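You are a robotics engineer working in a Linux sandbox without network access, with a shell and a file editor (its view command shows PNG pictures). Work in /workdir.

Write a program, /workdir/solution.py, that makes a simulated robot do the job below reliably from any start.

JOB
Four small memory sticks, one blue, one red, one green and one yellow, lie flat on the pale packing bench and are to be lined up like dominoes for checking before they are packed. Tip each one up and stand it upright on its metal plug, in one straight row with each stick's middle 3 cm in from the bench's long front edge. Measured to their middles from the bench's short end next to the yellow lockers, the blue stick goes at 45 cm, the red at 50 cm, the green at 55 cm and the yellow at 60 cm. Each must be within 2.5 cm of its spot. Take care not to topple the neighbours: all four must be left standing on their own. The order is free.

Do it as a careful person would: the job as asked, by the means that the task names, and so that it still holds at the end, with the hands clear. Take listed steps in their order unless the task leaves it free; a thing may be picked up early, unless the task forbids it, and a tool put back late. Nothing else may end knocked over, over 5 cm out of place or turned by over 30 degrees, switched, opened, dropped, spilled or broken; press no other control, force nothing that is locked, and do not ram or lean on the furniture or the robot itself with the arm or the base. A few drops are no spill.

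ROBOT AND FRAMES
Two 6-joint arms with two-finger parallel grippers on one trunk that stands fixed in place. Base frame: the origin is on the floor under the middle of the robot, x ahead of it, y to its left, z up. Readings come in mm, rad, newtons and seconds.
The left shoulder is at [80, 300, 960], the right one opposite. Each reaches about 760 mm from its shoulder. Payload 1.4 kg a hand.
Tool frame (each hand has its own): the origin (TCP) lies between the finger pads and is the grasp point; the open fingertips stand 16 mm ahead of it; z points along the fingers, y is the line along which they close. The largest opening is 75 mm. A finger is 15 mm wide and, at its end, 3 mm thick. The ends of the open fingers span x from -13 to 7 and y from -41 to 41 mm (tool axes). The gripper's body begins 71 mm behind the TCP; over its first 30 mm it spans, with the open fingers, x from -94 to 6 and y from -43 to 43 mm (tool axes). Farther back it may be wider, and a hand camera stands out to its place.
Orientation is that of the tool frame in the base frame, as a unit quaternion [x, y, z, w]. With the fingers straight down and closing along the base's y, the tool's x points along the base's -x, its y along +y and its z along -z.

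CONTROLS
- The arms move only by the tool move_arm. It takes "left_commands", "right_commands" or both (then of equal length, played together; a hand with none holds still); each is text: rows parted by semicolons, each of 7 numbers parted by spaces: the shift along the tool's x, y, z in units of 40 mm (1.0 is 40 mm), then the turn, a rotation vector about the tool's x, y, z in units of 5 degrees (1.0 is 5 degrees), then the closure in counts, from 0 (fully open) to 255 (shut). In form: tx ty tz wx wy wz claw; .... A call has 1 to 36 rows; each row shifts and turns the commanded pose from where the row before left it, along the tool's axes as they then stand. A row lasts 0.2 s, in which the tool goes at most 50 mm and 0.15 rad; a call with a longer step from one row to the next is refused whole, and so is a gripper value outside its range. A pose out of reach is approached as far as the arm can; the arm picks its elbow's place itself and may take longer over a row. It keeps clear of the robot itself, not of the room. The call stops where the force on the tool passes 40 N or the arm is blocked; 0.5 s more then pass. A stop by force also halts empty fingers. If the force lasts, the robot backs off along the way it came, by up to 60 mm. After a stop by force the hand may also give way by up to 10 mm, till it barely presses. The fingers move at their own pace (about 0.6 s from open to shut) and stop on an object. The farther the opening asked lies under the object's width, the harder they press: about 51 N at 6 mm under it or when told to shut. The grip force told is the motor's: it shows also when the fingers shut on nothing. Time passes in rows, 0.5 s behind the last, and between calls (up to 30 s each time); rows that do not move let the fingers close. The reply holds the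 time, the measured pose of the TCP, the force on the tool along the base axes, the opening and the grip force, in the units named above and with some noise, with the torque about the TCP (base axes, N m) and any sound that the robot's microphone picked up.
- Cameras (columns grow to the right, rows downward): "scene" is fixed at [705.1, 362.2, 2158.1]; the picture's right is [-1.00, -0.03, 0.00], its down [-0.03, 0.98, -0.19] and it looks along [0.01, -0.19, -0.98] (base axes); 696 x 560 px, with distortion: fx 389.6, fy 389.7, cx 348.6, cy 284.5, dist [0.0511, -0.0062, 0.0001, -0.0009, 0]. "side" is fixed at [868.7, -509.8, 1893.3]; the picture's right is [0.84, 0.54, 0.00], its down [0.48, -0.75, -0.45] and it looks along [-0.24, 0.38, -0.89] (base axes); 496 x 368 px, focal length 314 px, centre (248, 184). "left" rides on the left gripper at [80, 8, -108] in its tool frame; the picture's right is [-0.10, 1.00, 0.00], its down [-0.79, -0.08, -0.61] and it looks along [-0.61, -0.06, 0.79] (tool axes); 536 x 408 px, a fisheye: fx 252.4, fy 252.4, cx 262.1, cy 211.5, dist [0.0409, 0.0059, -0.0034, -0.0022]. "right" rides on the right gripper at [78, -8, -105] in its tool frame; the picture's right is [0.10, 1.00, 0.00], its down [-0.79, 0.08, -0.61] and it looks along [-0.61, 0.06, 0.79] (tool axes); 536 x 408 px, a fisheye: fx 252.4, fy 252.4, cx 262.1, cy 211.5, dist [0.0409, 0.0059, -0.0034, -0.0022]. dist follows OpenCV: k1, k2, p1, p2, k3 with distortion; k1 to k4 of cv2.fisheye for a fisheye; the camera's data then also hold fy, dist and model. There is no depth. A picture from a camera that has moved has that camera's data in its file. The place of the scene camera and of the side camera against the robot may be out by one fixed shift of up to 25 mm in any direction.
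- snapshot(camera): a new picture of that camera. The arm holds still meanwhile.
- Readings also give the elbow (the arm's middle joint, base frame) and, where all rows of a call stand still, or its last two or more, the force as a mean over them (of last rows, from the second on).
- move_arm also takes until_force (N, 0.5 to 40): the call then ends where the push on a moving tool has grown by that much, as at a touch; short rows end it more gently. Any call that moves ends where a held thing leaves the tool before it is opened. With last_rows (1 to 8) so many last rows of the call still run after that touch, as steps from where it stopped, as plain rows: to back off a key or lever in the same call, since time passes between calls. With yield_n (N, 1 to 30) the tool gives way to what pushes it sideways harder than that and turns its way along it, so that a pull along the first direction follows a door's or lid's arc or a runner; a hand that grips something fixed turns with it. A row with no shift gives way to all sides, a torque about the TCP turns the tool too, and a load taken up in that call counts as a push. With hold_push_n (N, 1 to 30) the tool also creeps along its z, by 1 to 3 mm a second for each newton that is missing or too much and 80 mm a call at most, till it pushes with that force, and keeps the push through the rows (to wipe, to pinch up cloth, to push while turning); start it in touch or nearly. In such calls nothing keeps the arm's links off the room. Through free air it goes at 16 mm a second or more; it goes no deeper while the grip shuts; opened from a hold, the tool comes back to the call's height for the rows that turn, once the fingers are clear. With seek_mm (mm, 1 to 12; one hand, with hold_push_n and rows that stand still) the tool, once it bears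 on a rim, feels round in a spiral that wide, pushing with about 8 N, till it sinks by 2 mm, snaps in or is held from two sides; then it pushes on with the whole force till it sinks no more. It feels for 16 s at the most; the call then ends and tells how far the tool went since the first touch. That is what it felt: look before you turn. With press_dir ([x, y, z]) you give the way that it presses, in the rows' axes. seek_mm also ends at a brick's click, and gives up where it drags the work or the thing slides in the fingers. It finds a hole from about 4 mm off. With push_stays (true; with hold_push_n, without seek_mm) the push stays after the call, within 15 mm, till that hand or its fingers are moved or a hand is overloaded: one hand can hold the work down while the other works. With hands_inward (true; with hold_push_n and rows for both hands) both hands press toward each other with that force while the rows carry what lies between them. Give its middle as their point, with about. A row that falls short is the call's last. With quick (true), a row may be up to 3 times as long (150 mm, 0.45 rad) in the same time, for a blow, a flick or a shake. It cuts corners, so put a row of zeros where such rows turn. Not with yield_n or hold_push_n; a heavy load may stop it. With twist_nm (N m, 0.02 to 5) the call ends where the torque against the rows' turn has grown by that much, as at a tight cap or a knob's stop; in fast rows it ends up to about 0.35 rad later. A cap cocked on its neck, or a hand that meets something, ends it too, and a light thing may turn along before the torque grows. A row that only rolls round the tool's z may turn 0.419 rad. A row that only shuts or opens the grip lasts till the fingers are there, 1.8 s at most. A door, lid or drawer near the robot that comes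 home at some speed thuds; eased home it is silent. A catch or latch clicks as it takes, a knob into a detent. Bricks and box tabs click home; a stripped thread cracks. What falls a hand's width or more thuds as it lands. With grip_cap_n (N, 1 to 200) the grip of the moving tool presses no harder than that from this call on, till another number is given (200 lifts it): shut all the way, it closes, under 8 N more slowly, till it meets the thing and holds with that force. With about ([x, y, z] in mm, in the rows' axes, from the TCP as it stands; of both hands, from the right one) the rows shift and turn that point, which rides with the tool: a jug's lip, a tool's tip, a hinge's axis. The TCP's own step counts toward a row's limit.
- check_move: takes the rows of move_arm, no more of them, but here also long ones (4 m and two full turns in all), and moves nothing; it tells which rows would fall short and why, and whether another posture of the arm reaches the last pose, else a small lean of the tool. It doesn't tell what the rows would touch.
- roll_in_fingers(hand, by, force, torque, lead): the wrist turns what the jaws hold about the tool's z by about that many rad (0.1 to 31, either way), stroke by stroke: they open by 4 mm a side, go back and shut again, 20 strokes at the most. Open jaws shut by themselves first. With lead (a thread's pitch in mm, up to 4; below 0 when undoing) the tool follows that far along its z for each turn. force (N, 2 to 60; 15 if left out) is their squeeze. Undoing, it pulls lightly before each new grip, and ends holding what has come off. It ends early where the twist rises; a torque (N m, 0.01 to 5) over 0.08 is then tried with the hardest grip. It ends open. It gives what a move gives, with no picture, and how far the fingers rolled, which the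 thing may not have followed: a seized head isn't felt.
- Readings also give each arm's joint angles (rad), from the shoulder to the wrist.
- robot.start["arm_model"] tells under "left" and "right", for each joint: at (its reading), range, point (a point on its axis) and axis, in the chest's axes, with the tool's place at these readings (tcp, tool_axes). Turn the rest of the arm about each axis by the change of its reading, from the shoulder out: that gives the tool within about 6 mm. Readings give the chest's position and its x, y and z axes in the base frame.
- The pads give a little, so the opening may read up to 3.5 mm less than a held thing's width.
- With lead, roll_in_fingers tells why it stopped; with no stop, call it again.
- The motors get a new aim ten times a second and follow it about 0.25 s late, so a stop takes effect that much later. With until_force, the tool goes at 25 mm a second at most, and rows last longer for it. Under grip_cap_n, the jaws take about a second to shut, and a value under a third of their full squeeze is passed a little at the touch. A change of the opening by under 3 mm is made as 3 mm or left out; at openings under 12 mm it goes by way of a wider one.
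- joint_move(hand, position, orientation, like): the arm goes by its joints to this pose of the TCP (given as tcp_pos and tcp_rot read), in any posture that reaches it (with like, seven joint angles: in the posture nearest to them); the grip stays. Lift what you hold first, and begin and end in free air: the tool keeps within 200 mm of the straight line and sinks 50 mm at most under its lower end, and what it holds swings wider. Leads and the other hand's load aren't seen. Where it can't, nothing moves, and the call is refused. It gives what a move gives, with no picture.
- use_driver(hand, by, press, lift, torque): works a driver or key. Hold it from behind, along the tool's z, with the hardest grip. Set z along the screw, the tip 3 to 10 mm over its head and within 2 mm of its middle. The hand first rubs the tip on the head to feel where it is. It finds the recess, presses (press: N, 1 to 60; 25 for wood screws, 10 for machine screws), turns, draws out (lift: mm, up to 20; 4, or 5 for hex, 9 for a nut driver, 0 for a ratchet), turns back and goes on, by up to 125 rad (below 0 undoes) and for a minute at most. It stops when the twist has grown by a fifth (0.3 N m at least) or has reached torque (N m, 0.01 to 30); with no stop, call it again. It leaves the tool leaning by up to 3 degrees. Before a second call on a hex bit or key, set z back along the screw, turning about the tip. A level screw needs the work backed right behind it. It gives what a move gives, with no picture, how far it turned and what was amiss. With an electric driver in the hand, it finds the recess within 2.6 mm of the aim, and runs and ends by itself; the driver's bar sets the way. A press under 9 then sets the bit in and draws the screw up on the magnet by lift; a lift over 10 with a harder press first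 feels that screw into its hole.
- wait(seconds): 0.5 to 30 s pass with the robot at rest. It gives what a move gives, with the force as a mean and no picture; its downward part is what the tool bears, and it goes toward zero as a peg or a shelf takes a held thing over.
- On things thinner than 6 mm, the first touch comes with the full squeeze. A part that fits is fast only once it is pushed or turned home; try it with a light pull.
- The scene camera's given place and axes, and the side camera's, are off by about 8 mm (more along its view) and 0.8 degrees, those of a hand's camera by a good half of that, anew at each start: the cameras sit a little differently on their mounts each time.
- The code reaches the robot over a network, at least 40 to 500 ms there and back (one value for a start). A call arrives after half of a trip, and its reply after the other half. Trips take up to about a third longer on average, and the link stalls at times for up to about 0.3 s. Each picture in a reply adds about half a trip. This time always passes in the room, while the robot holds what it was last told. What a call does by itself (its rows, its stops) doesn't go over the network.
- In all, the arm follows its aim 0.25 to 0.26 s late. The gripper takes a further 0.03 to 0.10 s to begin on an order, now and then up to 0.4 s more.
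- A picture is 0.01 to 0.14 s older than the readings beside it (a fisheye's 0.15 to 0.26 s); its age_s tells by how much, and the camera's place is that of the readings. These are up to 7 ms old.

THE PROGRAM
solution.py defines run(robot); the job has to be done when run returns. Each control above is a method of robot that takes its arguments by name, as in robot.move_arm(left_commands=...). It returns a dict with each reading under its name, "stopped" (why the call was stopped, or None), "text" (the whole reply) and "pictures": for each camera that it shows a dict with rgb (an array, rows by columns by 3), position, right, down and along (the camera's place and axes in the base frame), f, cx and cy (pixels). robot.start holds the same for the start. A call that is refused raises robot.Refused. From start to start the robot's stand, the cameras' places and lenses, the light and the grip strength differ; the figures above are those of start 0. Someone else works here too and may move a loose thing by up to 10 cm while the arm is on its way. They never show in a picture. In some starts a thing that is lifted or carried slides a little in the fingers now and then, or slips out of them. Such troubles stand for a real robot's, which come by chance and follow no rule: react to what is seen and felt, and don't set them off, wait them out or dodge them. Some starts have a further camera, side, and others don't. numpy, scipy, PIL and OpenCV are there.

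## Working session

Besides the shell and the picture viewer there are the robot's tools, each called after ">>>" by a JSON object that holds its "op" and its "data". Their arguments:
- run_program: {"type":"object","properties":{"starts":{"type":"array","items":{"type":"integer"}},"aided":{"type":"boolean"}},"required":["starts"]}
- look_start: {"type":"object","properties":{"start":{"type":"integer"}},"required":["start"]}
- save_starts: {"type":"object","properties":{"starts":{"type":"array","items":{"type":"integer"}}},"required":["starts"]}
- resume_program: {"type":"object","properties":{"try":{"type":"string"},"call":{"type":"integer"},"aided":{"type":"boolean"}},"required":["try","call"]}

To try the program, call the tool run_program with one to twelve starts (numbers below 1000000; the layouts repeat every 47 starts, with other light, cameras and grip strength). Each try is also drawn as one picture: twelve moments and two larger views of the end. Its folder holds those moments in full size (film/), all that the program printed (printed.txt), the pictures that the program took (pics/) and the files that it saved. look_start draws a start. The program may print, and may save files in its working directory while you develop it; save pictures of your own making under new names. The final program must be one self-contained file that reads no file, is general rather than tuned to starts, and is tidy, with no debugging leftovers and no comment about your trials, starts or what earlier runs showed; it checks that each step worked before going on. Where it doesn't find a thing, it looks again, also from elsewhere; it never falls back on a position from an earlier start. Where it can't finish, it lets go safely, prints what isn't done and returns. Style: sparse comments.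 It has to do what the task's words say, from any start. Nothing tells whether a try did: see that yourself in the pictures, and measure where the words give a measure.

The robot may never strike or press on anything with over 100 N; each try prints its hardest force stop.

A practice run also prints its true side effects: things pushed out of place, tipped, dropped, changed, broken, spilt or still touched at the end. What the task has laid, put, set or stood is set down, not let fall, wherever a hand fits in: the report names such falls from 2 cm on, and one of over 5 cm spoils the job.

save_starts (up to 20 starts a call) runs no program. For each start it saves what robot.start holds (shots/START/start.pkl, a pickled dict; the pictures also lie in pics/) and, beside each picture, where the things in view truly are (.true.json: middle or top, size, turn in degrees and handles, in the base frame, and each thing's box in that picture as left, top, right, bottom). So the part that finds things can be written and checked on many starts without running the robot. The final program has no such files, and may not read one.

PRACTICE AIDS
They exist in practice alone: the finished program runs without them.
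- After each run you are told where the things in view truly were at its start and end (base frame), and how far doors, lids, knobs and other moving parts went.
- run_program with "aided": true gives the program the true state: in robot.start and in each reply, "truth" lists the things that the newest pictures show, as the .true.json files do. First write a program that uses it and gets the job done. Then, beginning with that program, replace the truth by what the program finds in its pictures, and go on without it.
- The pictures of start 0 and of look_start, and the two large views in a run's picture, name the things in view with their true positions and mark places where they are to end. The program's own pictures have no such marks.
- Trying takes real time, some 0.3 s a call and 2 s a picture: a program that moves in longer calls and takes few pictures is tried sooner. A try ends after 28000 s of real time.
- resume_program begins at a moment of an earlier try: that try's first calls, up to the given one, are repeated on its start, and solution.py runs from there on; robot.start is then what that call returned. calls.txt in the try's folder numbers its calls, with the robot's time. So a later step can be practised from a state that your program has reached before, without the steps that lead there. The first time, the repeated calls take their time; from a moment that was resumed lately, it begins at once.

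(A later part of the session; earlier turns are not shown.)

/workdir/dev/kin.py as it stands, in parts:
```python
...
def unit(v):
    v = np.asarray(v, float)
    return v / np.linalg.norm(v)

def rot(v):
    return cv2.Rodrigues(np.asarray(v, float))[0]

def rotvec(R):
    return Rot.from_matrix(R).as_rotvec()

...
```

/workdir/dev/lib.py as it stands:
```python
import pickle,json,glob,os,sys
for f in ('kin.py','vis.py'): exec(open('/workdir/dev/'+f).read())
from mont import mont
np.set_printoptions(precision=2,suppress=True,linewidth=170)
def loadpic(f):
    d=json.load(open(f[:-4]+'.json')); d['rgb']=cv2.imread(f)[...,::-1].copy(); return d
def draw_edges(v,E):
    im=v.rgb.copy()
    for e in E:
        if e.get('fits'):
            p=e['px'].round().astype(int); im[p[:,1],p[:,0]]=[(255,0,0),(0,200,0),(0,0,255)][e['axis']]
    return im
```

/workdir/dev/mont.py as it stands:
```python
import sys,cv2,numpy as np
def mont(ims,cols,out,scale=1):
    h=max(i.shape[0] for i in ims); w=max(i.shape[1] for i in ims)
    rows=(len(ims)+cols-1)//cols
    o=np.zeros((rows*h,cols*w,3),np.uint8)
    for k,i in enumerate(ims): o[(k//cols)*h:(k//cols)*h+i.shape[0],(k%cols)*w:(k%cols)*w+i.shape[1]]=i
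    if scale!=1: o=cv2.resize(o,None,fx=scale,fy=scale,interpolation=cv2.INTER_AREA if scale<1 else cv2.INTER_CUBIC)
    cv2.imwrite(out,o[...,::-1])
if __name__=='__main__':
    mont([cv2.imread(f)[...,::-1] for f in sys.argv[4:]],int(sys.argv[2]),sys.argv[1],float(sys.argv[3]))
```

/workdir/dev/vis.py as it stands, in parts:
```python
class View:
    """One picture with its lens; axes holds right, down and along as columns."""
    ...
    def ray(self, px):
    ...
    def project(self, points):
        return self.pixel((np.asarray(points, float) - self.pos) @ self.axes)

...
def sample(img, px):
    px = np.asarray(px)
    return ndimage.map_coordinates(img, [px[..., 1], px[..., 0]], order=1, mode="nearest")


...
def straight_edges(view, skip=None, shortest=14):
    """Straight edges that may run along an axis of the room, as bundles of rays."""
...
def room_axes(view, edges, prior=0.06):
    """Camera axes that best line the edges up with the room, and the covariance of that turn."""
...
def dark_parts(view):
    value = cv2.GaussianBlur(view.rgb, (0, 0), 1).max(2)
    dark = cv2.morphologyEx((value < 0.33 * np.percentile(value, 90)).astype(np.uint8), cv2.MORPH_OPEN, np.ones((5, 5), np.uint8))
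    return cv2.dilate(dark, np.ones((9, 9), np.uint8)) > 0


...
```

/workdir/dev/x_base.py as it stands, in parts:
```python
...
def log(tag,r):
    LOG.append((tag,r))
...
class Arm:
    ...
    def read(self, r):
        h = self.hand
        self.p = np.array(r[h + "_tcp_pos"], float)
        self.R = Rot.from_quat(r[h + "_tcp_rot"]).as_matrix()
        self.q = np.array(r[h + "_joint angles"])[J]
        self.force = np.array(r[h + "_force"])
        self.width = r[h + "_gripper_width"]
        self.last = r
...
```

View /workdir/m1.png

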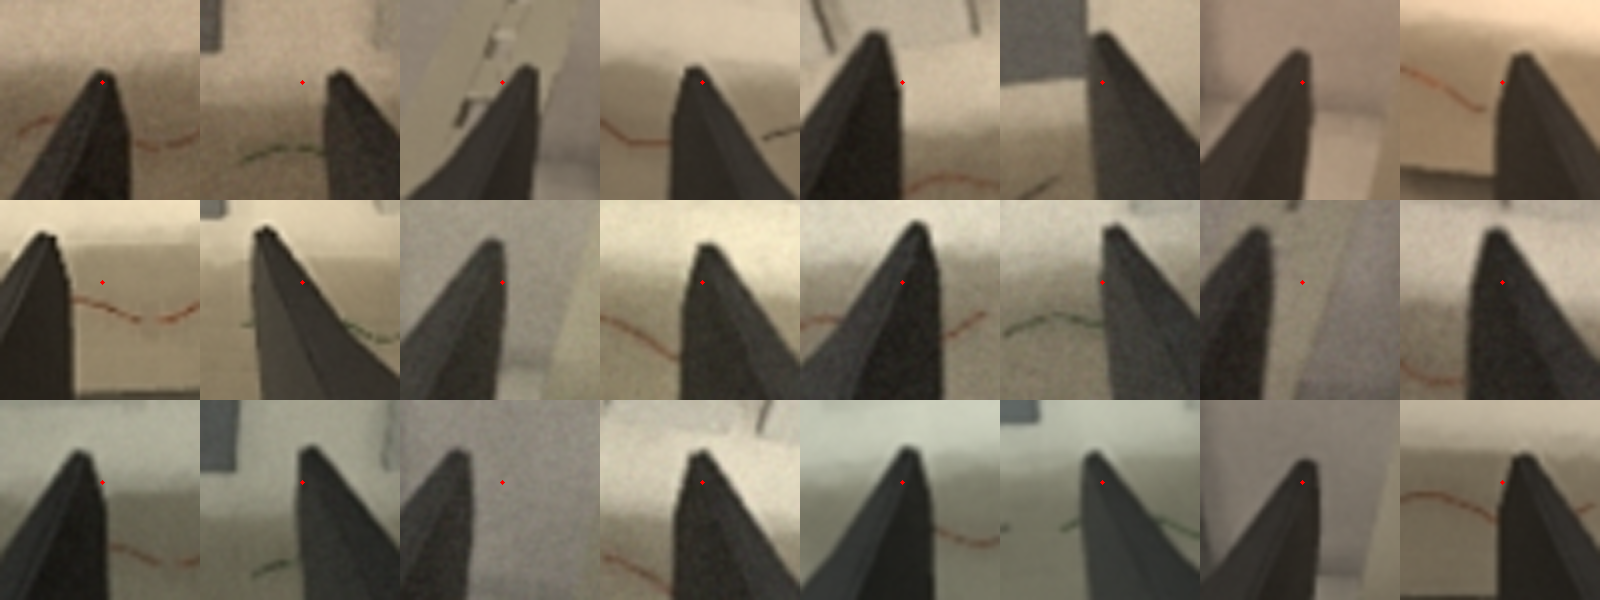

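```bash
cd /workdir/dev; cat >> vis.py <<'E'


def find_tip(grey, guess):
    """Pixel of the end of the dark finger that points up the picture near guess."""
    x, y = np.round(guess).astype(int)
    left, top = x - 34, y - 34
    patch = cv2.GaussianBlur(grey[top:y + 50, left:x + 35], (0, 0), 0.8)
    rows, cols = np.mgrid[-8:15, -12:13]
    inside = (rows > 2) & (np.abs(cols) < 1 + 0.2 * rows)
    outside = (rows < -1) & (np.hypot(rows, cols) < 8) | (rows >= -1) & (rows < 6) & (np.abs(cols) > 6 + 0.8 * rows)
    level = np.log(patch + 10)
    score = (ndimage.minimum_filter(level, footprint=np.pad(outside, ((6, 0), (0, 0))))
             - ndimage.maximum_filter(level, footprint=np.pad(inside, ((6, 0), (0, 0)))))[:68]
    r, c = np.unravel_index(score.argmax(), score.shape)
    if score[r, c] < 0.12:
        return None
    r, c = r + top, c + left
    zoom = 8
    fine = cv2.resize(cv2.GaussianBlur(grey, (0, 0), 0.6)[r - 8:r + 12, c - 10:c + 11], None, fx=zoom, fy=zoom, interpolation=cv2.INTER_CUBIC)
    label = ndimage.label(fine < (np.median(grey[r + 5:r + 11, c - 1:c + 2]) + np.median(grey[r - 7:r - 3, c - 4:c + 5])) / 2)[0]
    rows, cols = np.nonzero(label == label[16 * zoom, 10 * zoom])
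    end = rows < rows.min() + 3 * zoom
    return np.array([c - 10 + (cols[end].mean() + 0.5) / zoom - 0.5, r - 8 + rows.min() / zoom - 0.5])
E
cat > t3.py <<'E'
from lib import *
out={'left':[],'right':[]}
for i in range(50):
    s=pickle.load(open(f'../shots/{i}/start.pkl','rb'))
    for h in ('left','right'):
        v=View(s['pictures'][h]); R=Rot.from_quat(s[h+'_tcp_rot']).as_matrix(); p=np.array(s[h+'_tcp_pos'])
        g=v.rgb.astype(np.float32).mean(2); row=[]
        for sy in (-1,1):
            t=find_tip(g,v.project(p+R@np.array([3,39*sy,16.])))
            if t is None: print('none',i,h,sy); break
            d=R.T@v.axes@v.ray(t); o=R.T@(v.pos-p)
            row+=list((o+d*(16-o[2])/d[2])[:2])
        else: out[h].append(row+[s[h+'_gripper_width']]+list(o))
for h in out:
    a=np.array(out[h]); print(h,len(a),a.mean(0),a.std(0),'sep',(a[:,3]-a[:,1]).mean(),(a[:,3]-a[:,1]).std(),'dx',(a[:,2]-a[:,0]).mean(),(a[:,2]-a[:,0]).std())
    print(np.sort(a[:,5]), np.sort(a[:,3]-a[:,1]))
E
python3 t3.py
```

```text
left 50 [   6.06  -39.25    6.15   39.25   75.     79.81    7.89 -107.97] [3.57 3.13 3.61 3.47 0.08 0.32 0.34 0.17] sep 78.50380372270709 2.8076197825296236 dx 0.08357291138210059 0.708214021255337
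[79.2  79.23 79.27 79.27 79.27 79.33 79.35 79.48 79.5  79.5  79.52 79.55 79.57 79.58 79.61 79.62 79.66 79.67 79.68 79.7  79.72 79.75 79.77 79.77 79.83 79.84 79.87 79.89
 79.9  79.93 79.97 79.99 80.   80.02 80.03 80.04 80.04 80.05 80.08 80.12 80.15 80.15 80.17 80.21 80.22 80.22 80.24 80.25 80.29 80.37] [73.26 73.3  73.82 74.46 74.52 74.58 74.65 74.79 74.95 75.86 75.95 76.1  76.74 77.01 77.06 77.12 77.19 77.22 77.67 77.82 78.03 78.21 78.3  78.39 78.4  78.57 78.82 78.93
 78.95 79.03 79.2  79.47 79.69 79.94 80.09 80.12 80.15 80.28 80.75 80.81 80.82 81.5  81.78 81.8  82.83 82.87 82.98 82.99 83.51 83.94]
right 50 [   5.43  -40.59    5.46   39.11   75.     79.74   -7.81 -108.01] [3.21 3.06 3.26 3.11 0.08 0.82 0.46 0.63] sep 79.70343942748795 3.582215413580981 dx 0.02957282433138374 0.52675465741484
[76.85 77.27 78.83 78.95 79.02 79.06 79.1  79.14 79.22 79.27 79.32 79.33 79.34 79.35 79.35 79.37 79.37 79.4  79.5  79.5  79.54 79.57 79.72 79.75 79.85 79.88 79.94 79.95
 79.95 80.02 80.04 80.07 80.09 80.09 80.1  80.2  80.2  80.24 80.25 80.3  80.37 80.38 80.42 80.45 80.48 80.52 80.58 80.6  80.72 82.4 ] [71.05 72.51 74.43 74.78 74.92 74.94 74.97 75.4  75.61 77.2  77.31 77.35 77.54 77.56 78.04 78.05 78.05 78.24 78.35 78.39 78.77 79.06 79.33 79.55 79.65 79.7  79.72 79.86
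 80.07 80.46 80.63 80.79 81.2  81.52 81.91 81.91 82.43 82.58 82.74 82.88 82.91 82.93 83.29 83.87 83.9  84.01 84.64 85.8  85.81 88.56]
```

```bash
cd /workdir/dev; cat >> vis.py <<'E'


# A stick's axes are: towards the plug, across its width, through its thickness. Its origin is the middle of its body.
BODY = np.array([40.0, 18.0, 9.0])
PLUG = np.array([12.0, 12.0, 7.0])
BEVEL = 1.5
CORNERS = np.array([[x, y, z] for x in (-0.5, 0.5) for y in (-0.5, 0.5) for z in (-0.5, 0.5)])
PLUG_CORNERS = CORNERS * PLUG + [(BODY[0] + PLUG[0]) / 2, 0, 0]
HUES = {"blue": (222, 22), "red": (357, 20), "green": (135, 35), "yellow": (46, 15)}
TINTS = {"blue": (-0.7, -0.3, 1), "red": (1, -0.5, -0.5), "green": (-0.7, 1, -0.3), "yellow": (0.6, 0.4, -1)}


def balanced(view):
    """The picture with its colour cast taken out and the bench's brightness near 1."""
    if not hasattr(view, "even"):
        rgb = cv2.GaussianBlur(view.rgb.astype(np.float32), (0, 0), 0.6)
        flat = rgb[::3, ::3].reshape(-1, 3)
        high = flat.max(1)
        pale = flat[(high > 90) & (high < 245) & (flat.min(1) > 0.62 * high)]
        cast = np.median(pale / pale.mean(1, keepdims=True), 0) if len(pale) > 50 else 1.0
        view.even = (rgb / cast / np.percentile(flat.mean(1), 92)).astype(np.float32)
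    return view.even


def blobs(view, colour, least=12):
    """Pixels of each patch of this colour."""
    hue, sat, value = cv2.split(cv2.cvtColor(balanced(view), cv2.COLOR_RGB2HSV))
    middle, span = HUES[colour]
    floor = {"yellow": 0.5, "green": 0.28}.get(colour, 0.42)
    mask = (np.abs((hue - middle + 180) % 360 - 180) < span) & (sat > floor) & (value * sat > (0.2 if colour == "yellow" else 0.09))
    count, label, stats, _ = cv2.connectedComponentsWithStats(mask.astype(np.uint8))
    return [np.argwhere(label == i)[:, ::-1].astype(float) for i in range(1, count) if stats[i, 4] >= least]


def hull_of(view, points):
    return cv2.convexHull(view.project(points).astype(np.float32))


def outline(view, centre, axes):
    """Points on the edges of the body that bound it in the picture, with the outward way and the edge's way."""
    inner = CORNERS * (BODY - 2 * BEVEL)
    eye = (view.pos - centre) @ axes
    points, outs, ways = [], [], []
    for i in range(8):
        for j in (i | 1, i | 2, i | 4):
            if j == i:
                continue
            out = unit(np.cross(inner[i] - eye, inner[j] - eye))
            side = (inner - inner[i]) @ out
            if side.max() > 1e-6 and side.min() < -1e-6:
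                continue
            ends = view.project(centre + inner[[i, j]] @ axes.T)
            count = int(np.linalg.norm(ends[1] - ends[0]) / 1.5)
            for s in (np.arange(count) + 0.5) / max(count, 1):
                points.append(inner[i] + s * (inner[j] - inner[i]))
                outs.append(-out if side.max() > 1e-6 else out)
                ways.append(unit(inner[j] - inner[i]))
    return (np.array(a).reshape(-1, 3) for a in (points, outs, ways))


def trace(view, colour, centre, axes, reach):
    """Rays to where the colour really ends near the expected outline, leaving out what fingers or plug hide."""
    points, outs, ways = outline(view, centre, axes)
    px = view.project(centre + (points + BEVEL * outs) @ axes.T)
    across = view.project(centre + (points + (BEVEL + 1) * outs) @ axes.T) - px
    across /= np.linalg.norm(across, axis=1, keepdims=True)
    steps = np.arange(-reach - 3, reach + 3.1, 0.5)
    spots = px[:, None] + across[:, None] * steps[:, None]
    rgb = np.stack([sample(balanced(view)[..., k], spots) for k in range(3)], -1)
    tint = rgb @ TINTS[colour]
    drop = -ndimage.gaussian_filter1d(tint, 1.4, axis=1, order=1, mode="nearest")
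    best = (drop * np.exp(-(steps / reach)**2 / 2))[:, 6:-6].argmax(1) + 6
    each = np.arange(len(px))
    a, b, c = (drop[each, best + k] for k in (-1, 0, 1))
    px = px + across * (steps[best] + 0.25 * np.clip((a - c) / np.minimum(a - 2 * b + c, -1e-9), -1, 1))[:, None]
    within, beyond = tint[each, best - 5], tint[each, best + 5]
    hidden = rgb[each, best + 6].max(1) < 0.33
    if (view.pos - centre) @ axes[:, 0] > BODY[0] / 2:
        plug = hull_of(view, centre + PLUG_CORNERS @ axes.T)
        hidden |= np.array([cv2.pointPolygonTest(plug, tuple(p), True) > -2 for p in px], bool)
    good = ~hidden & (b >= np.maximum(a, c)) & (within - beyond > 0.05) & (beyond < 0.55 * within)
    return points[good], outs[good], ways[good], view.ray(px[good]) @ view.axes.T, int((~hidden).sum())


def fit_stick(view, colour, centre, axes, shift=(20, 20, 20), turn=(0.2, 0.2, 0.2), expect=None):
    """Fit the body's outline. shift (base axes) and turn (stick axes) say how far it may be from the guess."""
    centre0, axes0 = (centre, axes) if expect is None else expect
    scale = np.r_[shift, turn].astype(float)
    x = np.r_[centre - centre0, rotvec(axes0.T @ axes)]
    for reach in (7, 5, 3, 2, 2):
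        centre, axes = centre0 + x[:3], axes0 @ rot(x[3:])
        if not 30 < (centre - view.pos) @ view.axes[:, 2] < 700:
            return None
        points, outs, ways, rays, open_count = trace(view, colour, centre, axes, reach)
        if len(points) < 10:
            return None
        gain = view.focal[0] / np.linalg.norm(centre - view.pos)

        def misses(x):
            a = axes0 @ rot(x[3:])
            k = np.cross(ways @ a.T, rays)
            k /= np.linalg.norm(k, axis=1, keepdims=True) * np.sign((k * (outs @ a.T)).sum(1))[:, None]
            return (((view.pos - centre0 - x[:3] - points @ a.T) * k).sum(1) - BEVEL) * gain

        for _ in range(4):
            miss = misses(x)
            slope = np.column_stack([(misses(x + h) - miss) / h.sum() for h in np.diag([0.01] * 3 + [1e-4] * 3)])
            w = 1 / (1 + (miss / (0.3 * reach))**2) / 0.6**2
            info = slope.T @ (slope * w[:, None]) + np.diag(scale**-2)
            x = x - np.linalg.solve(info, slope.T @ (w * miss) + x / scale**2)
    close = np.abs(misses(x)) < 1
    return dict(centre=centre0 + x[:3], axes=axes0 @ rot(x[3:]), cov=np.linalg.inv(info), count=int(close.sum()),
                share=close.sum() / open_count, rms=np.sqrt(np.mean(misses(x)**2)))


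def flat_axes(yaw):
    return rot([0, 0, yaw])


def plug_signs(view, centre, axes):
    """How much detail shows where the plug would be."""
    grey = cv2.GaussianBlur(balanced(view).mean(2), (0, 0), 0.9)
    slope = np.hypot(*np.gradient(grey))
    mask, body = np.zeros((2,) + grey.shape, np.uint8)
    cv2.fillConvexPoly(mask, hull_of(view, centre + PLUG_CORNERS @ axes.T).round().astype(np.int32), 1)
    cv2.fillConvexPoly(body, hull_of(view, centre + (CORNERS * BODY) @ axes.T).round().astype(np.int32), 1)
    use = (cv2.dilate(mask, np.ones((3, 3), np.uint8)) > 0) & (cv2.dilate(body, np.ones((7, 7), np.uint8)) == 0) & ~dark_parts(view)
    return slope[use].mean() if use.sum() > 5 else np.nan
E
cat >> lib.py <<'E'
def draw_fit(v,f,zoom=5,half=45):
    c=v.project(f['centre']).round().astype(int); x0,y0=c-half
    pad=cv2.copyMakeBorder(v.rgb,200,200,200,200,cv2.BORDER_CONSTANT)
    im=cv2.resize(pad[y0+200:y0+200+2*half,x0+200:x0+200+2*half],None,fx=zoom,fy=zoom,interpolation=cv2.INTER_CUBIC)
    P,O,W=outline(v,f['centre'],f['axes'])
    for p in v.project(f['centre']+(P+BEVEL*O)@f['axes'].T):
        cv2.circle(im,tuple((((p-[x0,y0])+.5)*zoom).astype(int)),1,(255,0,255),-1)
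    q=((v.project(f['centre']+PLUG_CORNERS@f['axes'].T)-[x0,y0]+.5)*zoom).astype(int)
    for i in range(8):
        for j in (i|1,i|2,i|4): cv2.line(im,tuple(q[i]),tuple(q[j]),(0,255,255),1)
    return im
E
cat > t4.py <<'E'
from lib import *
ims=[]
for f in sorted(glob.glob('../runs/004_start0/pics/*right.png'))[1:]:
    v=View(loadpic(f)); v.axes,C=room_axes(v,straight_edges(v,dark_parts(v)))
    for k,c in enumerate(HUES):
        c0=np.array([534,-301+50*k,914.5])+6*np.array([np.cos(.349),np.sin(.349),0]); A=flat_axes(np.radians(200))
        B=blobs(v,c,40); p=v.project(c0)
        b=min(B,key=lambda b:np.linalg.norm(b.mean(0)-p))
        c1=v.pos+v.axes@v.ray(b.mean(0))*np.linalg.norm(c0-v.pos)
        t=time.time(); r=fit_stick(v,c,c1,A,turn=(.003,.003,.3))
        if r is None: print(f[-14:],c,None); continue
        print(f[-13:],c.ljust(6),len(B),'d',r['centre']-c0,'rng %.0f'%np.linalg.norm(c0-v.pos),'yaw %.1f'%np.degrees(rotvec(A.T@r['axes']))[2],r['count'],'%.2f %.2f'%(r['share'],r['rms']),np.sqrt(np.diag(r['cov']))[:3],'plug %.3f %.3f'%(plug_signs(v,r['centre'],r['axes']),plug_signs(v,r['centre'],r['axes']@np.diag([-1,-1,1]))),round(time.time()-t,2))
        ims.append(draw_fit(v,r,4))
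mont(ims[4:16],4,'../m1.png')
E
python3 t4.py
```

```text
004_right.png blue   1 d [ 36.41  -1.14 -25.76] rng 227 yaw -0.8 25 0.58 0.43 [9.57 3.08 7.6 ] plug 0.023 0.005 0.07
004_right.png red    1 d [ 44.12   3.79 -31.49] rng 217 yaw 0.0 41 0.91 0.07 [2.63 0.18 2.11] plug 0.019 0.005 0.11
004_right.png green  1 d [ 34.57   9.26 -23.84] rng 219 yaw -0.4 43 0.96 0.08 [2.49 0.6  2.  ] plug 0.035 0.009 0.1
004_right.png yellow 1 d [ 30.86  12.55 -21.2 ] rng 231 yaw -0.4 37 0.84 0.19 [2.87 1.43 2.32] plug 0.047 0.006 0.1
007_right.png blue   1 d [2.53 9.41 0.42] rng 183 yaw 0.1 37 0.54 0.07 [15.77  4.37 11.42] plug 0.028 0.002 0.11
007_right.png red    1 d [ 37.14   6.06 -24.4 ] rng 176 yaw 0.0 50 0.89 0.15 [1.72 0.17 1.25] plug 0.022 0.005 0.1
007_right.png green  1 d [ 26.9    9.1  -16.97] rng 183 yaw -0.3 48 0.91 0.15 [1.68 0.62 1.22] plug 0.028 0.006 0.06
007_right.png yellow 1 d [ 35.6   18.63 -23.57] rng 202 yaw -0.7 27 0.61 0.28 [3.66 2.58 2.7 ] plug 0.052 0.006 0.05
009_right.png blue   1 d [ 42.01  -1.05 -21.62] rng 155 yaw 0.2 48 0.77 0.08 [1.89 0.46 1.02] plug 0.030 0.001 0.08
009_right.png red    1 d [ 33.49   7.11 -16.66] rng 147 yaw 0.3 39 0.63 0.14 [2.04 0.17 1.09] plug 0.026 0.013 0.06
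009_right.png green  1 d [ 25.09   9.56 -12.24] rng 155 yaw -0.4 44 0.81 0.19 [1.45 0.59 0.79] plug 0.039 0.003 0.05
009_right.png yellow 1 d [ 31.17  16.98 -15.44] rng 177 yaw -0.5 24 0.59 0.10 [3.58 2.6  1.94] plug 0.052 0.008 0.05
011_right.png blue   1 d [ 48.66  -0.63 -13.73] rng 144 yaw 0.1 54 0.92 0.09 [2.07 0.37 0.56] plug 0.034 0.005 0.09
011_right.png red    1 d [35.13  8.31 -9.76] rng 136 yaw 0.3 40 0.80 0.19 [2.05 0.29 0.54] plug 0.022 0.016 0.05
011_right.png green  1 d [23.65  8.95 -6.78] rng 146 yaw -0.2 35 0.78 0.28 [1.73 0.69 0.46] plug 0.032 0.006 0.05
011_right.png yellow 1 d [34.89 19.08 -9.59] rng 171 yaw -0.3 30 0.83 0.19 [2.98 1.96 0.77] plug 0.020 nan 0.05
013_right.png blue   1 d [ 1.73 10.98  1.35] rng 202 yaw 0.5 32 0.56 0.11 [18.13  3.31  7.6 ] plug 0.041 0.002 0.08
013_right.png red    1 d [4.24 7.92 0.35] rng 197 yaw 0.3 28 0.57 0.13 [6.99 0.35 2.96] plug 0.036 0.009 0.05
013_right.png green  1 d [25.77 11.23 -8.62] rng 204 yaw -0.0 33 0.85 0.09 [3.1  1.01 1.3 ] plug 0.019 0.013 0.05
013_right.png yellow 1 d [ 31.28  17.68 -11.  ] rng 223 yaw 0.4 17 0.55 0.28 [6.05 3.34 2.58] plug 0.026 0.013 0.05
016_right.png blue   1 d [21.69 -2.6  -5.85] rng 284 yaw 17.6 12 0.26 0.30 [11.22  8.82  4.6 ] plug 0.046 0.007 0.08
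016_right.png red    2 d [ 49.03 -15.25 -16.75] rng 253 yaw 0.3 42 1.00 0.10 [4.5  2.47 1.79] plug 0.056 0.003 0.04
016_right.png green  1 d [ 40.37  -5.3  -13.64] rng 229 yaw -0.9 26 0.63 0.21 [9.84 3.58 3.77] plug 0.035 0.006 0.04
016_right.png yellow 2 d [ 50.8   -1.59 -17.3 ] rng 214 yaw 0.2 38 0.97 0.12 [3.77 0.49 1.47] plug 0.029 0.009 0.05
018_right.png blue   1 d [ 27.77   9.29 -14.54] rng 218 yaw -1.3 37 0.90 0.21 [2.96 0.89 1.78] plug 0.032 0.011 0.09
018_right.png red    1 d [ 32.3   15.09 -17.58] rng 234 yaw 0.1 28 0.74 0.37 [3.77 2.02 2.27] plug 0.042 0.006 0.05
/018_right.png green None
018_right.png yellow 1 d [ 5.23 -5.83 -0.94] rng 291 yaw -0.8 17 0.50 0.09 [12.6  13.46  7.73] plug 0.029 0.002 0.04
/020_right.png blue None
020_right.png red    1 d [ 31.88   0.69 -21.94] rng 186 yaw -0.1 65 0.93 0.09 [1.34 0.58 1.15] plug 0.032 0.004 0.08
020_right.png green  1 d [16.18  9.14 -8.67] rng 170 yaw 0.1 43 0.57 0.10 [2.92 0.49 2.52] plug 0.020 0.003 0.05
020_right.png yellow 3 d [ 22.88  10.96 -14.16] rng 168 yaw 0.0 63 0.98 0.16 [1.13 0.29 0.97] plug 0.021 0.005 0.05
```

View /workdir/m1.png

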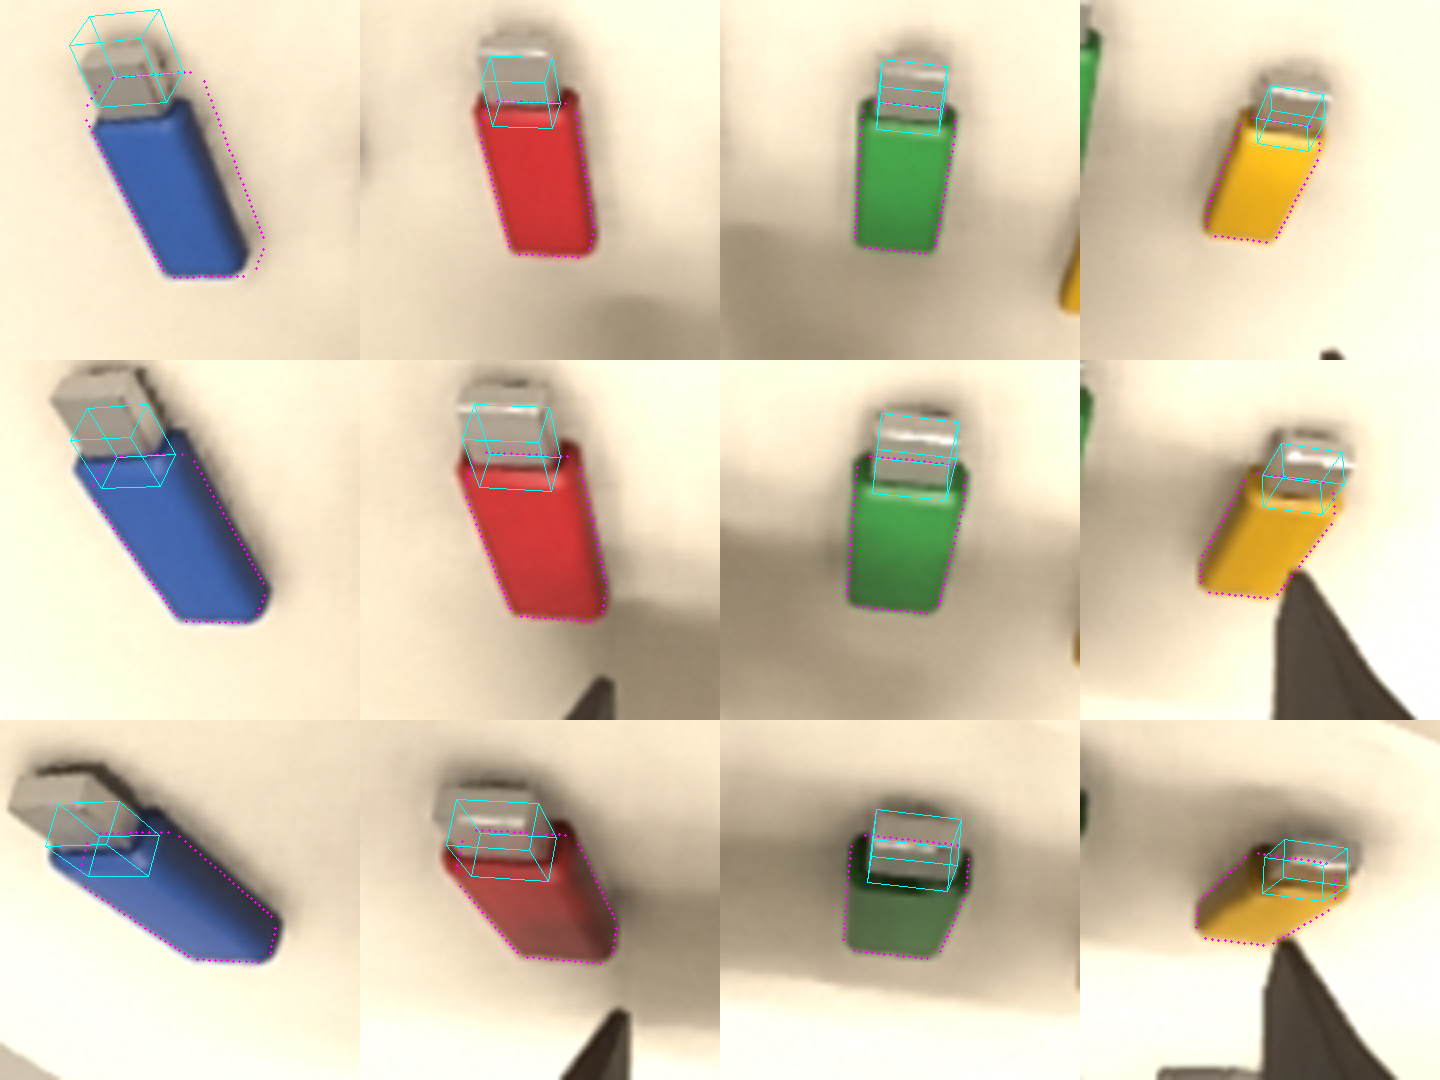

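```bash
cd /workdir/dev; python3 - <<'E'
s=open('vis.py').read()
a=s.index('def outline('); b=s.index('def flat_axes')
s=s[:a]+'''def outline(view, centre, axes):
    """Points along the edges that bound the coloured body in the picture: place, outward way, edge's way, rounding."""
    eye = (view.pos - centre) @ axes
    rows = []

    def add(a, b, out, radius):
        ends = view.project(centre + np.array([a, b]) @ axes.T)
        count = int(np.linalg.norm(ends[1] - ends[0]) / 1.5)
        rows.extend(np.r_[a + (k + 0.5) / count * (b - a), out, unit(b - a), radius] for k in range(count))

    inner = CORNERS * (BODY - 2 * BEVEL)
    for i in range(8):
        for j in {i | 1, i | 2, i | 4} - {i}:
            out = unit(np.cross(inner[i] - eye, inner[j] - eye))
            side = (inner - inner[i]) @ out
            if side.max() < 1e-6 or side.min() > -1e-6:
                add(inner[i], inner[j], -out if side.max() > 1e-6 else out, BEVEL)
    if eye[0] > BODY[0] / 2 and abs(eye[2]) > 0.3 * np.linalg.norm(eye):
        a, b = (np.array([BODY[0] / 2, s * (PLUG[1] / 2 - 1.5), np.sign(eye[2]) * PLUG[2] / 2]) for s in (-1, 1))
        out = unit(np.cross(a - eye, b - eye))
        add(a, b, out * np.sign(out[0]), 0.0)
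    rows = np.array(rows).reshape(-1, 10)
    return rows[:, :3], rows[:, 3:6], rows[:, 6:9], rows[:, 9]


def trace(view, colour, centre, axes, reach):
    """Rays to where the colour really ends near the expected outline, leaving out what fingers or plug hide."""
    points, outs, ways, radii = outline(view, centre, axes)
    px = view.project(centre + (points + radii[:, None] * outs) @ axes.T)
    across = view.project(centre + (points + (radii[:, None] + 1) * outs) @ axes.T) - px
    across /= np.linalg.norm(across, axis=1, keepdims=True)
    hidden = np.zeros(len(px), bool)
    if (view.pos - centre) @ axes[:, 0] > BODY[0] / 2:
        plug = hull_of(view, centre + PLUG_CORNERS @ axes.T)
        hidden = np.array([cv2.pointPolygonTest(plug, tuple(p), True) > -1.5 for p in px], bool) & (radii > 0)
    steps = np.arange(-reach - 3, reach + 3.1, 0.5)
    spots = px[:, None] + across[:, None] * steps[:, None]
    rgb = np.stack([sample(balanced(view)[..., k], spots) for k in range(3)], -1)
    tint = ndimage.gaussian_filter1d(rgb @ TINTS[colour] / (rgb.max(2) + 0.05), 1.0, axis=1, mode="nearest")
    rise = ndimage.gaussian_filter1d(rgb @ LACKS[colour], 1.2, axis=1, order=1, mode="nearest")
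    fade = np.zeros_like(tint)
    fade[:, 6:-6] = tint[:, :-12] - tint[:, 10:-2]
    best = (np.maximum(rise, 0) * np.maximum(fade, 0) * np.exp(-(steps / reach)**2 / 2))[:, 6:-6].argmax(1) + 6
    each = np.arange(len(px))
    for _ in range(2):
        best = np.clip(best + np.argmax([rise[each, best + k] for k in (-1, 0, 1)], 0) - 1, 6, len(steps) - 7)
    a, b, c = (rise[each, best + k] for k in (-1, 0, 1))
    px = px + across * (steps[best] + 0.25 * np.clip((a - c) / np.minimum(a - 2 * b + c, -1e-9), -1, 1))[:, None]
    hidden |= rgb[each, best + 6].max(1) < 0.3
    good = ~hidden & (b >= np.maximum(a, c)) & (b > 0.008) & (fade[each, best] > 0.12) & (tint[each, best + 6] < 0.25)
    return points[good], outs[good], ways[good], radii[good], view.ray(px[good]) @ view.axes.T, int((~hidden).sum())


def fit_stick(view, colour, centre, axes, shift=(20, 20, 20), turn=(0.2, 0.2, 0.2), expect=None):
    """Fit the body's outline. shift (base axes) and turn (stick axes) say how far it may be from the guess."""
    centre0, axes0 = (centre, axes) if expect is None else expect
    scale = np.r_[shift, turn].astype(float)
    x = np.r_[centre - centre0, rotvec(axes0.T @ axes)]
    for reach in (8, 6, 4, 3, 2):
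        centre, axes = centre0 + x[:3], axes0 @ rot(x[3:])
        if not 30 < (centre - view.pos) @ view.axes[:, 2] < 700:
            return None
        points, outs, ways, radii, rays, open_count = trace(view, colour, centre, axes, reach)
        if len(points) < 10:
            return None
        gain = view.focal[0] / np.linalg.norm(centre - view.pos)

        def misses(x):
            a = axes0 @ rot(x[3:])
            k = np.cross(ways @ a.T, rays)
            k /= np.linalg.norm(k, axis=1, keepdims=True) * np.sign((k * (outs @ a.T)).sum(1))[:, None]
            return (((view.pos - centre0 - x[:3] - points @ a.T) * k).sum(1) - radii) * gain + EDGE_BIAS

        for _ in range(4):
            miss = misses(x)
            slope = np.column_stack([(misses(x + h) - miss) / h.sum() for h in np.diag([0.01] * 3 + [1e-4] * 3)])
            w = 1 / (1 + (miss / (0.3 * reach))**2) / 0.6**2
            info = slope.T @ (slope * w[:, None]) + np.diag(scale**-2)
            x = x - np.linalg.solve(info, slope.T @ (w * miss) + x / scale**2)
    close = np.abs(misses(x)) < 1
    return dict(centre=centre0 + x[:3], axes=axes0 @ rot(x[3:]), cov=np.linalg.inv(info), count=int(close.sum()),
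                share=close.sum() / open_count, rms=np.sqrt(np.mean(misses(x)**2)))


'''+s[b:]
s=s.replace('TINTS = {','EDGE_BIAS = 0.0\nLACKS = {"blue": (0.7, 0.3, 0), "red": (0, 0.5, 0.5), "green": (0.5, 0, 0.5), "yellow": (0, 0, 1)}\nTINTS = {')
open('vis.py','w').write(s)
s=open('lib.py').read().replace("P,O,W=outline","P,O,W,Rr=outline").replace("(P+BEVEL*O)","(P+Rr[:,None]*O)")
open('lib.py','w').write(s)
E
sed -i "s/print(f\[-13:\],c.ljust(6),len(B),'d',r\['centre'\]-c0,/print(f[-13:-10],c.ljust(6),'d',(r['centre']-c0).round(1),/; s/,np.sqrt(np.diag(r\['cov'\]))\[:3\],'plug.*$/)/" t4.py; python3 t4.py
```

```text
004 blue   d [ 33.1   0.  -22.7] rng 227 yaw 0.1 51 0.91 0.12
004 red    d [ 29.9   4.6 -20. ] rng 217 yaw 0.2 50 0.88 0.72
004 green  d [16.1  5.  -9.2] rng 219 yaw -0.4 57 0.97 0.41
004 yellow d [ 18.3   6.2 -11.2] rng 231 yaw -0.1 46 0.87 0.56
007 blue   d [ 29.9   1.7 -19.1] rng 183 yaw -0.1 61 0.88 0.32
007 red    d [ 25.8   5.5 -16.2] rng 176 yaw 0.3 60 0.88 0.78
007 green  d [16.4  5.2 -9.5] rng 183 yaw 0.2 56 0.85 0.49
007 yellow d [ 27.1  12.4 -17. ] rng 202 yaw -0.5 46 0.88 0.18
009 blue   d [ 29.8   2.5 -14.7] rng 155 yaw 0.1 67 0.89 0.10
009 red    d [ 27.1   6.7 -13.2] rng 147 yaw 0.2 61 0.84 0.43
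009 green  d [17.2  6.4 -8. ] rng 155 yaw 0.0 59 0.84 0.71
009 yellow d [ 30.1  16.  -14.7] rng 177 yaw -0.8 42 0.79 0.52
011 blue   d [32.2  3.3 -9.1] rng 144 yaw 0.1 64 0.88 0.09
011 red    d [31.1  7.9 -8.7] rng 136 yaw 0.5 51 0.81 0.52
011 green  d [22.6  8.6 -6.4] rng 146 yaw -0.3 44 0.96 0.29
011 yellow d [32.  16.9 -8.9] rng 171 yaw -0.9 34 0.89 0.42
013 blue   d [ 34.3   5.  -12.1] rng 202 yaw 0.3 49 0.88 0.28
013 red    d [ 30.9   9.1 -10.7] rng 197 yaw 0.4 41 0.84 0.87
013 green  d [18.4  8.9 -5.7] rng 204 yaw -0.2 37 0.79 0.56
013 yellow d [ 31.3  16.8 -10.9] rng 223 yaw -0.5 33 0.85 0.21
016 blue   d [ 37.4 -12.7 -12.3] rng 284 yaw -0.0 44 0.96 0.08
016 red    d [ 39.7  -9.8 -13.3] rng 253 yaw 0.3 46 0.94 0.07
016 green  d [ 39.5  -4.7 -13. ] rng 229 yaw 0.3 46 0.92 0.09
016 yellow d [ 40.8   0.1 -13.4] rng 214 yaw 0.2 41 0.89 0.11
018 blue   d [15.5  5.6 -7.7] rng 218 yaw -0.3 49 0.96 0.39
018 red    d [ 22.9   9.9 -12. ] rng 234 yaw -0.4 40 0.87 0.66
018 green  d [ 35.7  21.2 -18.9] rng 259 yaw -0.4 34 1.00 0.22
018 yellow d [ 35.4  26.3 -19.3] rng 291 yaw -0.7 30 0.88 0.17
/020_right.png blue None
020 red    d [ 25.9   3.6 -16.7] rng 186 yaw -0.0 69 0.86 0.08
020 green  d [ 23.2   7.9 -14.4] rng 170 yaw 0.1 72 0.87 0.34
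020 yellow d [15.7  9.2 -8.2] rng 168 yaw -0.1 69 0.86 0.61
```

View /workdir/m1.png

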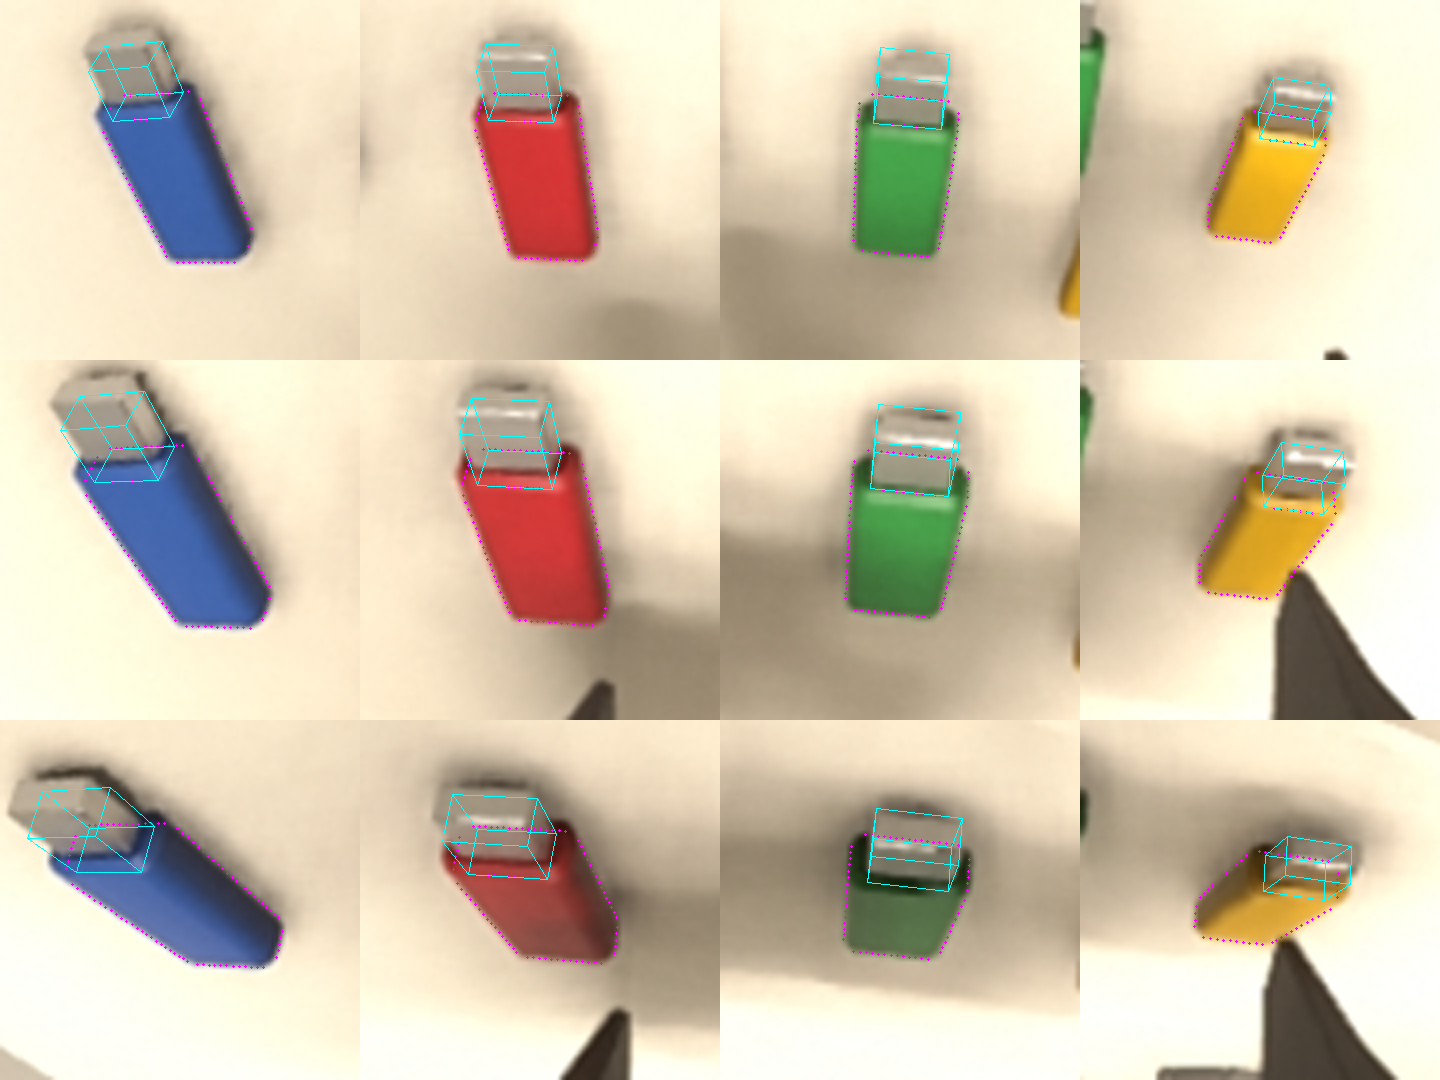

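```bash
cd /workdir/dev; cat > t5.py <<'E'
import lib
from lib import *
V=[]
for f in sorted(glob.glob('../runs/004_start0/pics/*right.png'))[1:]:
    v=View(loadpic(f)); v.axes,C=room_axes(v,straight_edges(v,dark_parts(v))); v.name=f[-13:-10]; v.pos0=v.pos.copy(); V.append(v)
A=flat_axes(np.radians(200))
def cen(k,L): return np.array([534,-301+50*k,914.5])+(52-L)/2*np.array([np.cos(.349),np.sin(.349),0])
dims=np.array([40,17,8.5,1.5,5.5,0.]); 
for it in range(4):
    lib.BODY[:]=dims[:3]; lib.BEVEL=dims[3]; lib.PLUG[2]=dims[4]; lib.PLUG[0]=52-dims[0]; lib.EDGE_BIAS=dims[5]
    lib.PLUG_CORNERS[:]=CORNERS*lib.PLUG+[(lib.BODY[0]+lib.PLUG[0])/2,0,0]
    obs=[]
    for iv,v in enumerate(V):
        for k,c in enumerate(HUES):
            c0=cen(k,dims[0]); B=blobs(v,c,40); p=v.project(c0)
            b=min(B,key=lambda b:np.linalg.norm(b.mean(0)-p))
            c1=v.pos+v.axes@v.ray(b.mean(0))*np.linalg.norm(c0-v.pos)
            r=fit_stick(v,c,c1,A,turn=(.003,.003,.01))
            if r is None: continue
            P,O,W,Rr,rays,_=trace(v,c,r['centre'],r['axes'],2)
            norm=np.where(Rr[:,None]>0,P/(lib.BODY-2*lib.BEVEL),P/[lib.BODY[0],lib.PLUG[1],lib.PLUG[2]])
            obs.append((iv,k,norm,O,W,Rr>0,rays))
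    def res(x):
        d=x[:6]; out=[]
        for iv,k,N,O,W,body,rays in obs:
            pos=V[iv].pos0+x[6+3*iv:9+3*iv]; c=cen(k,d[0])
            P=np.where(body[:,None],N*(d[:3]-2*d[3]),N*[d[0],12,d[4]])
            kk=np.cross(W@A.T,rays); kk/=np.linalg.norm(kk,axis=1,keepdims=True)*np.sign((kk*(O@A.T)).sum(1))[:,None]
            out.append((((pos-c-P@A.T)*kk).sum(1)-d[3]*body)*252/np.linalg.norm(c-pos)+d[5])
        return np.concatenate(out)
    s=least_squares(res,np.r_[dims,np.zeros(3*len(V))],loss='soft_l1',f_scale=.3); dims=s.x[:6]
    for iv,v in enumerate(V): v.pos=v.pos0+s.x[6+3*iv:9+3*iv]
    print(dims,np.median(np.abs(s.fun)),np.sqrt(np.diag(np.linalg.inv(s.jac.T@s.jac)))[:6]*.3)
print(s.x[6:].reshape(-1,3))
ims=[draw_fit(V[i],dict(centre=cen(k,dims[0]),axes=A),4) for i in (1,2,3) for k in range(4)]
mont(ims,4,'../m1.png')
E
python3 t5.py
```

```text
[41.13 17.99  9.2   3.22  3.77  0.18] 0.08698391381882245 [0.12 0.09 0.12 0.11 0.15 0.05]
[41.2  18.02  9.22  3.26  3.77  0.18] 0.08234337618905627 [0.14 0.09 0.13 0.12 0.18 0.05]
[41.2  18.02  9.22  3.27  3.77  0.18] 0.08191716489670642 [0.14 0.09 0.13 0.12 0.18 0.05]
[41.2  18.02  9.22  3.27  3.77  0.18] 0.08191932312305594 [0.14 0.09 0.13 0.12 0.18 0.05]
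[[-16.95  -5.32   8.58]
 [-16.77  -5.3    8.51]
 [-16.49  -6.16   6.61]
 [-17.54  -6.6    4.65]
 [-16.    -8.08   3.69]
 [-18.75  -3.19   4.26]
 [-16.    -5.85   6.5 ]
 [-15.01  -9.1    6.26]]
```

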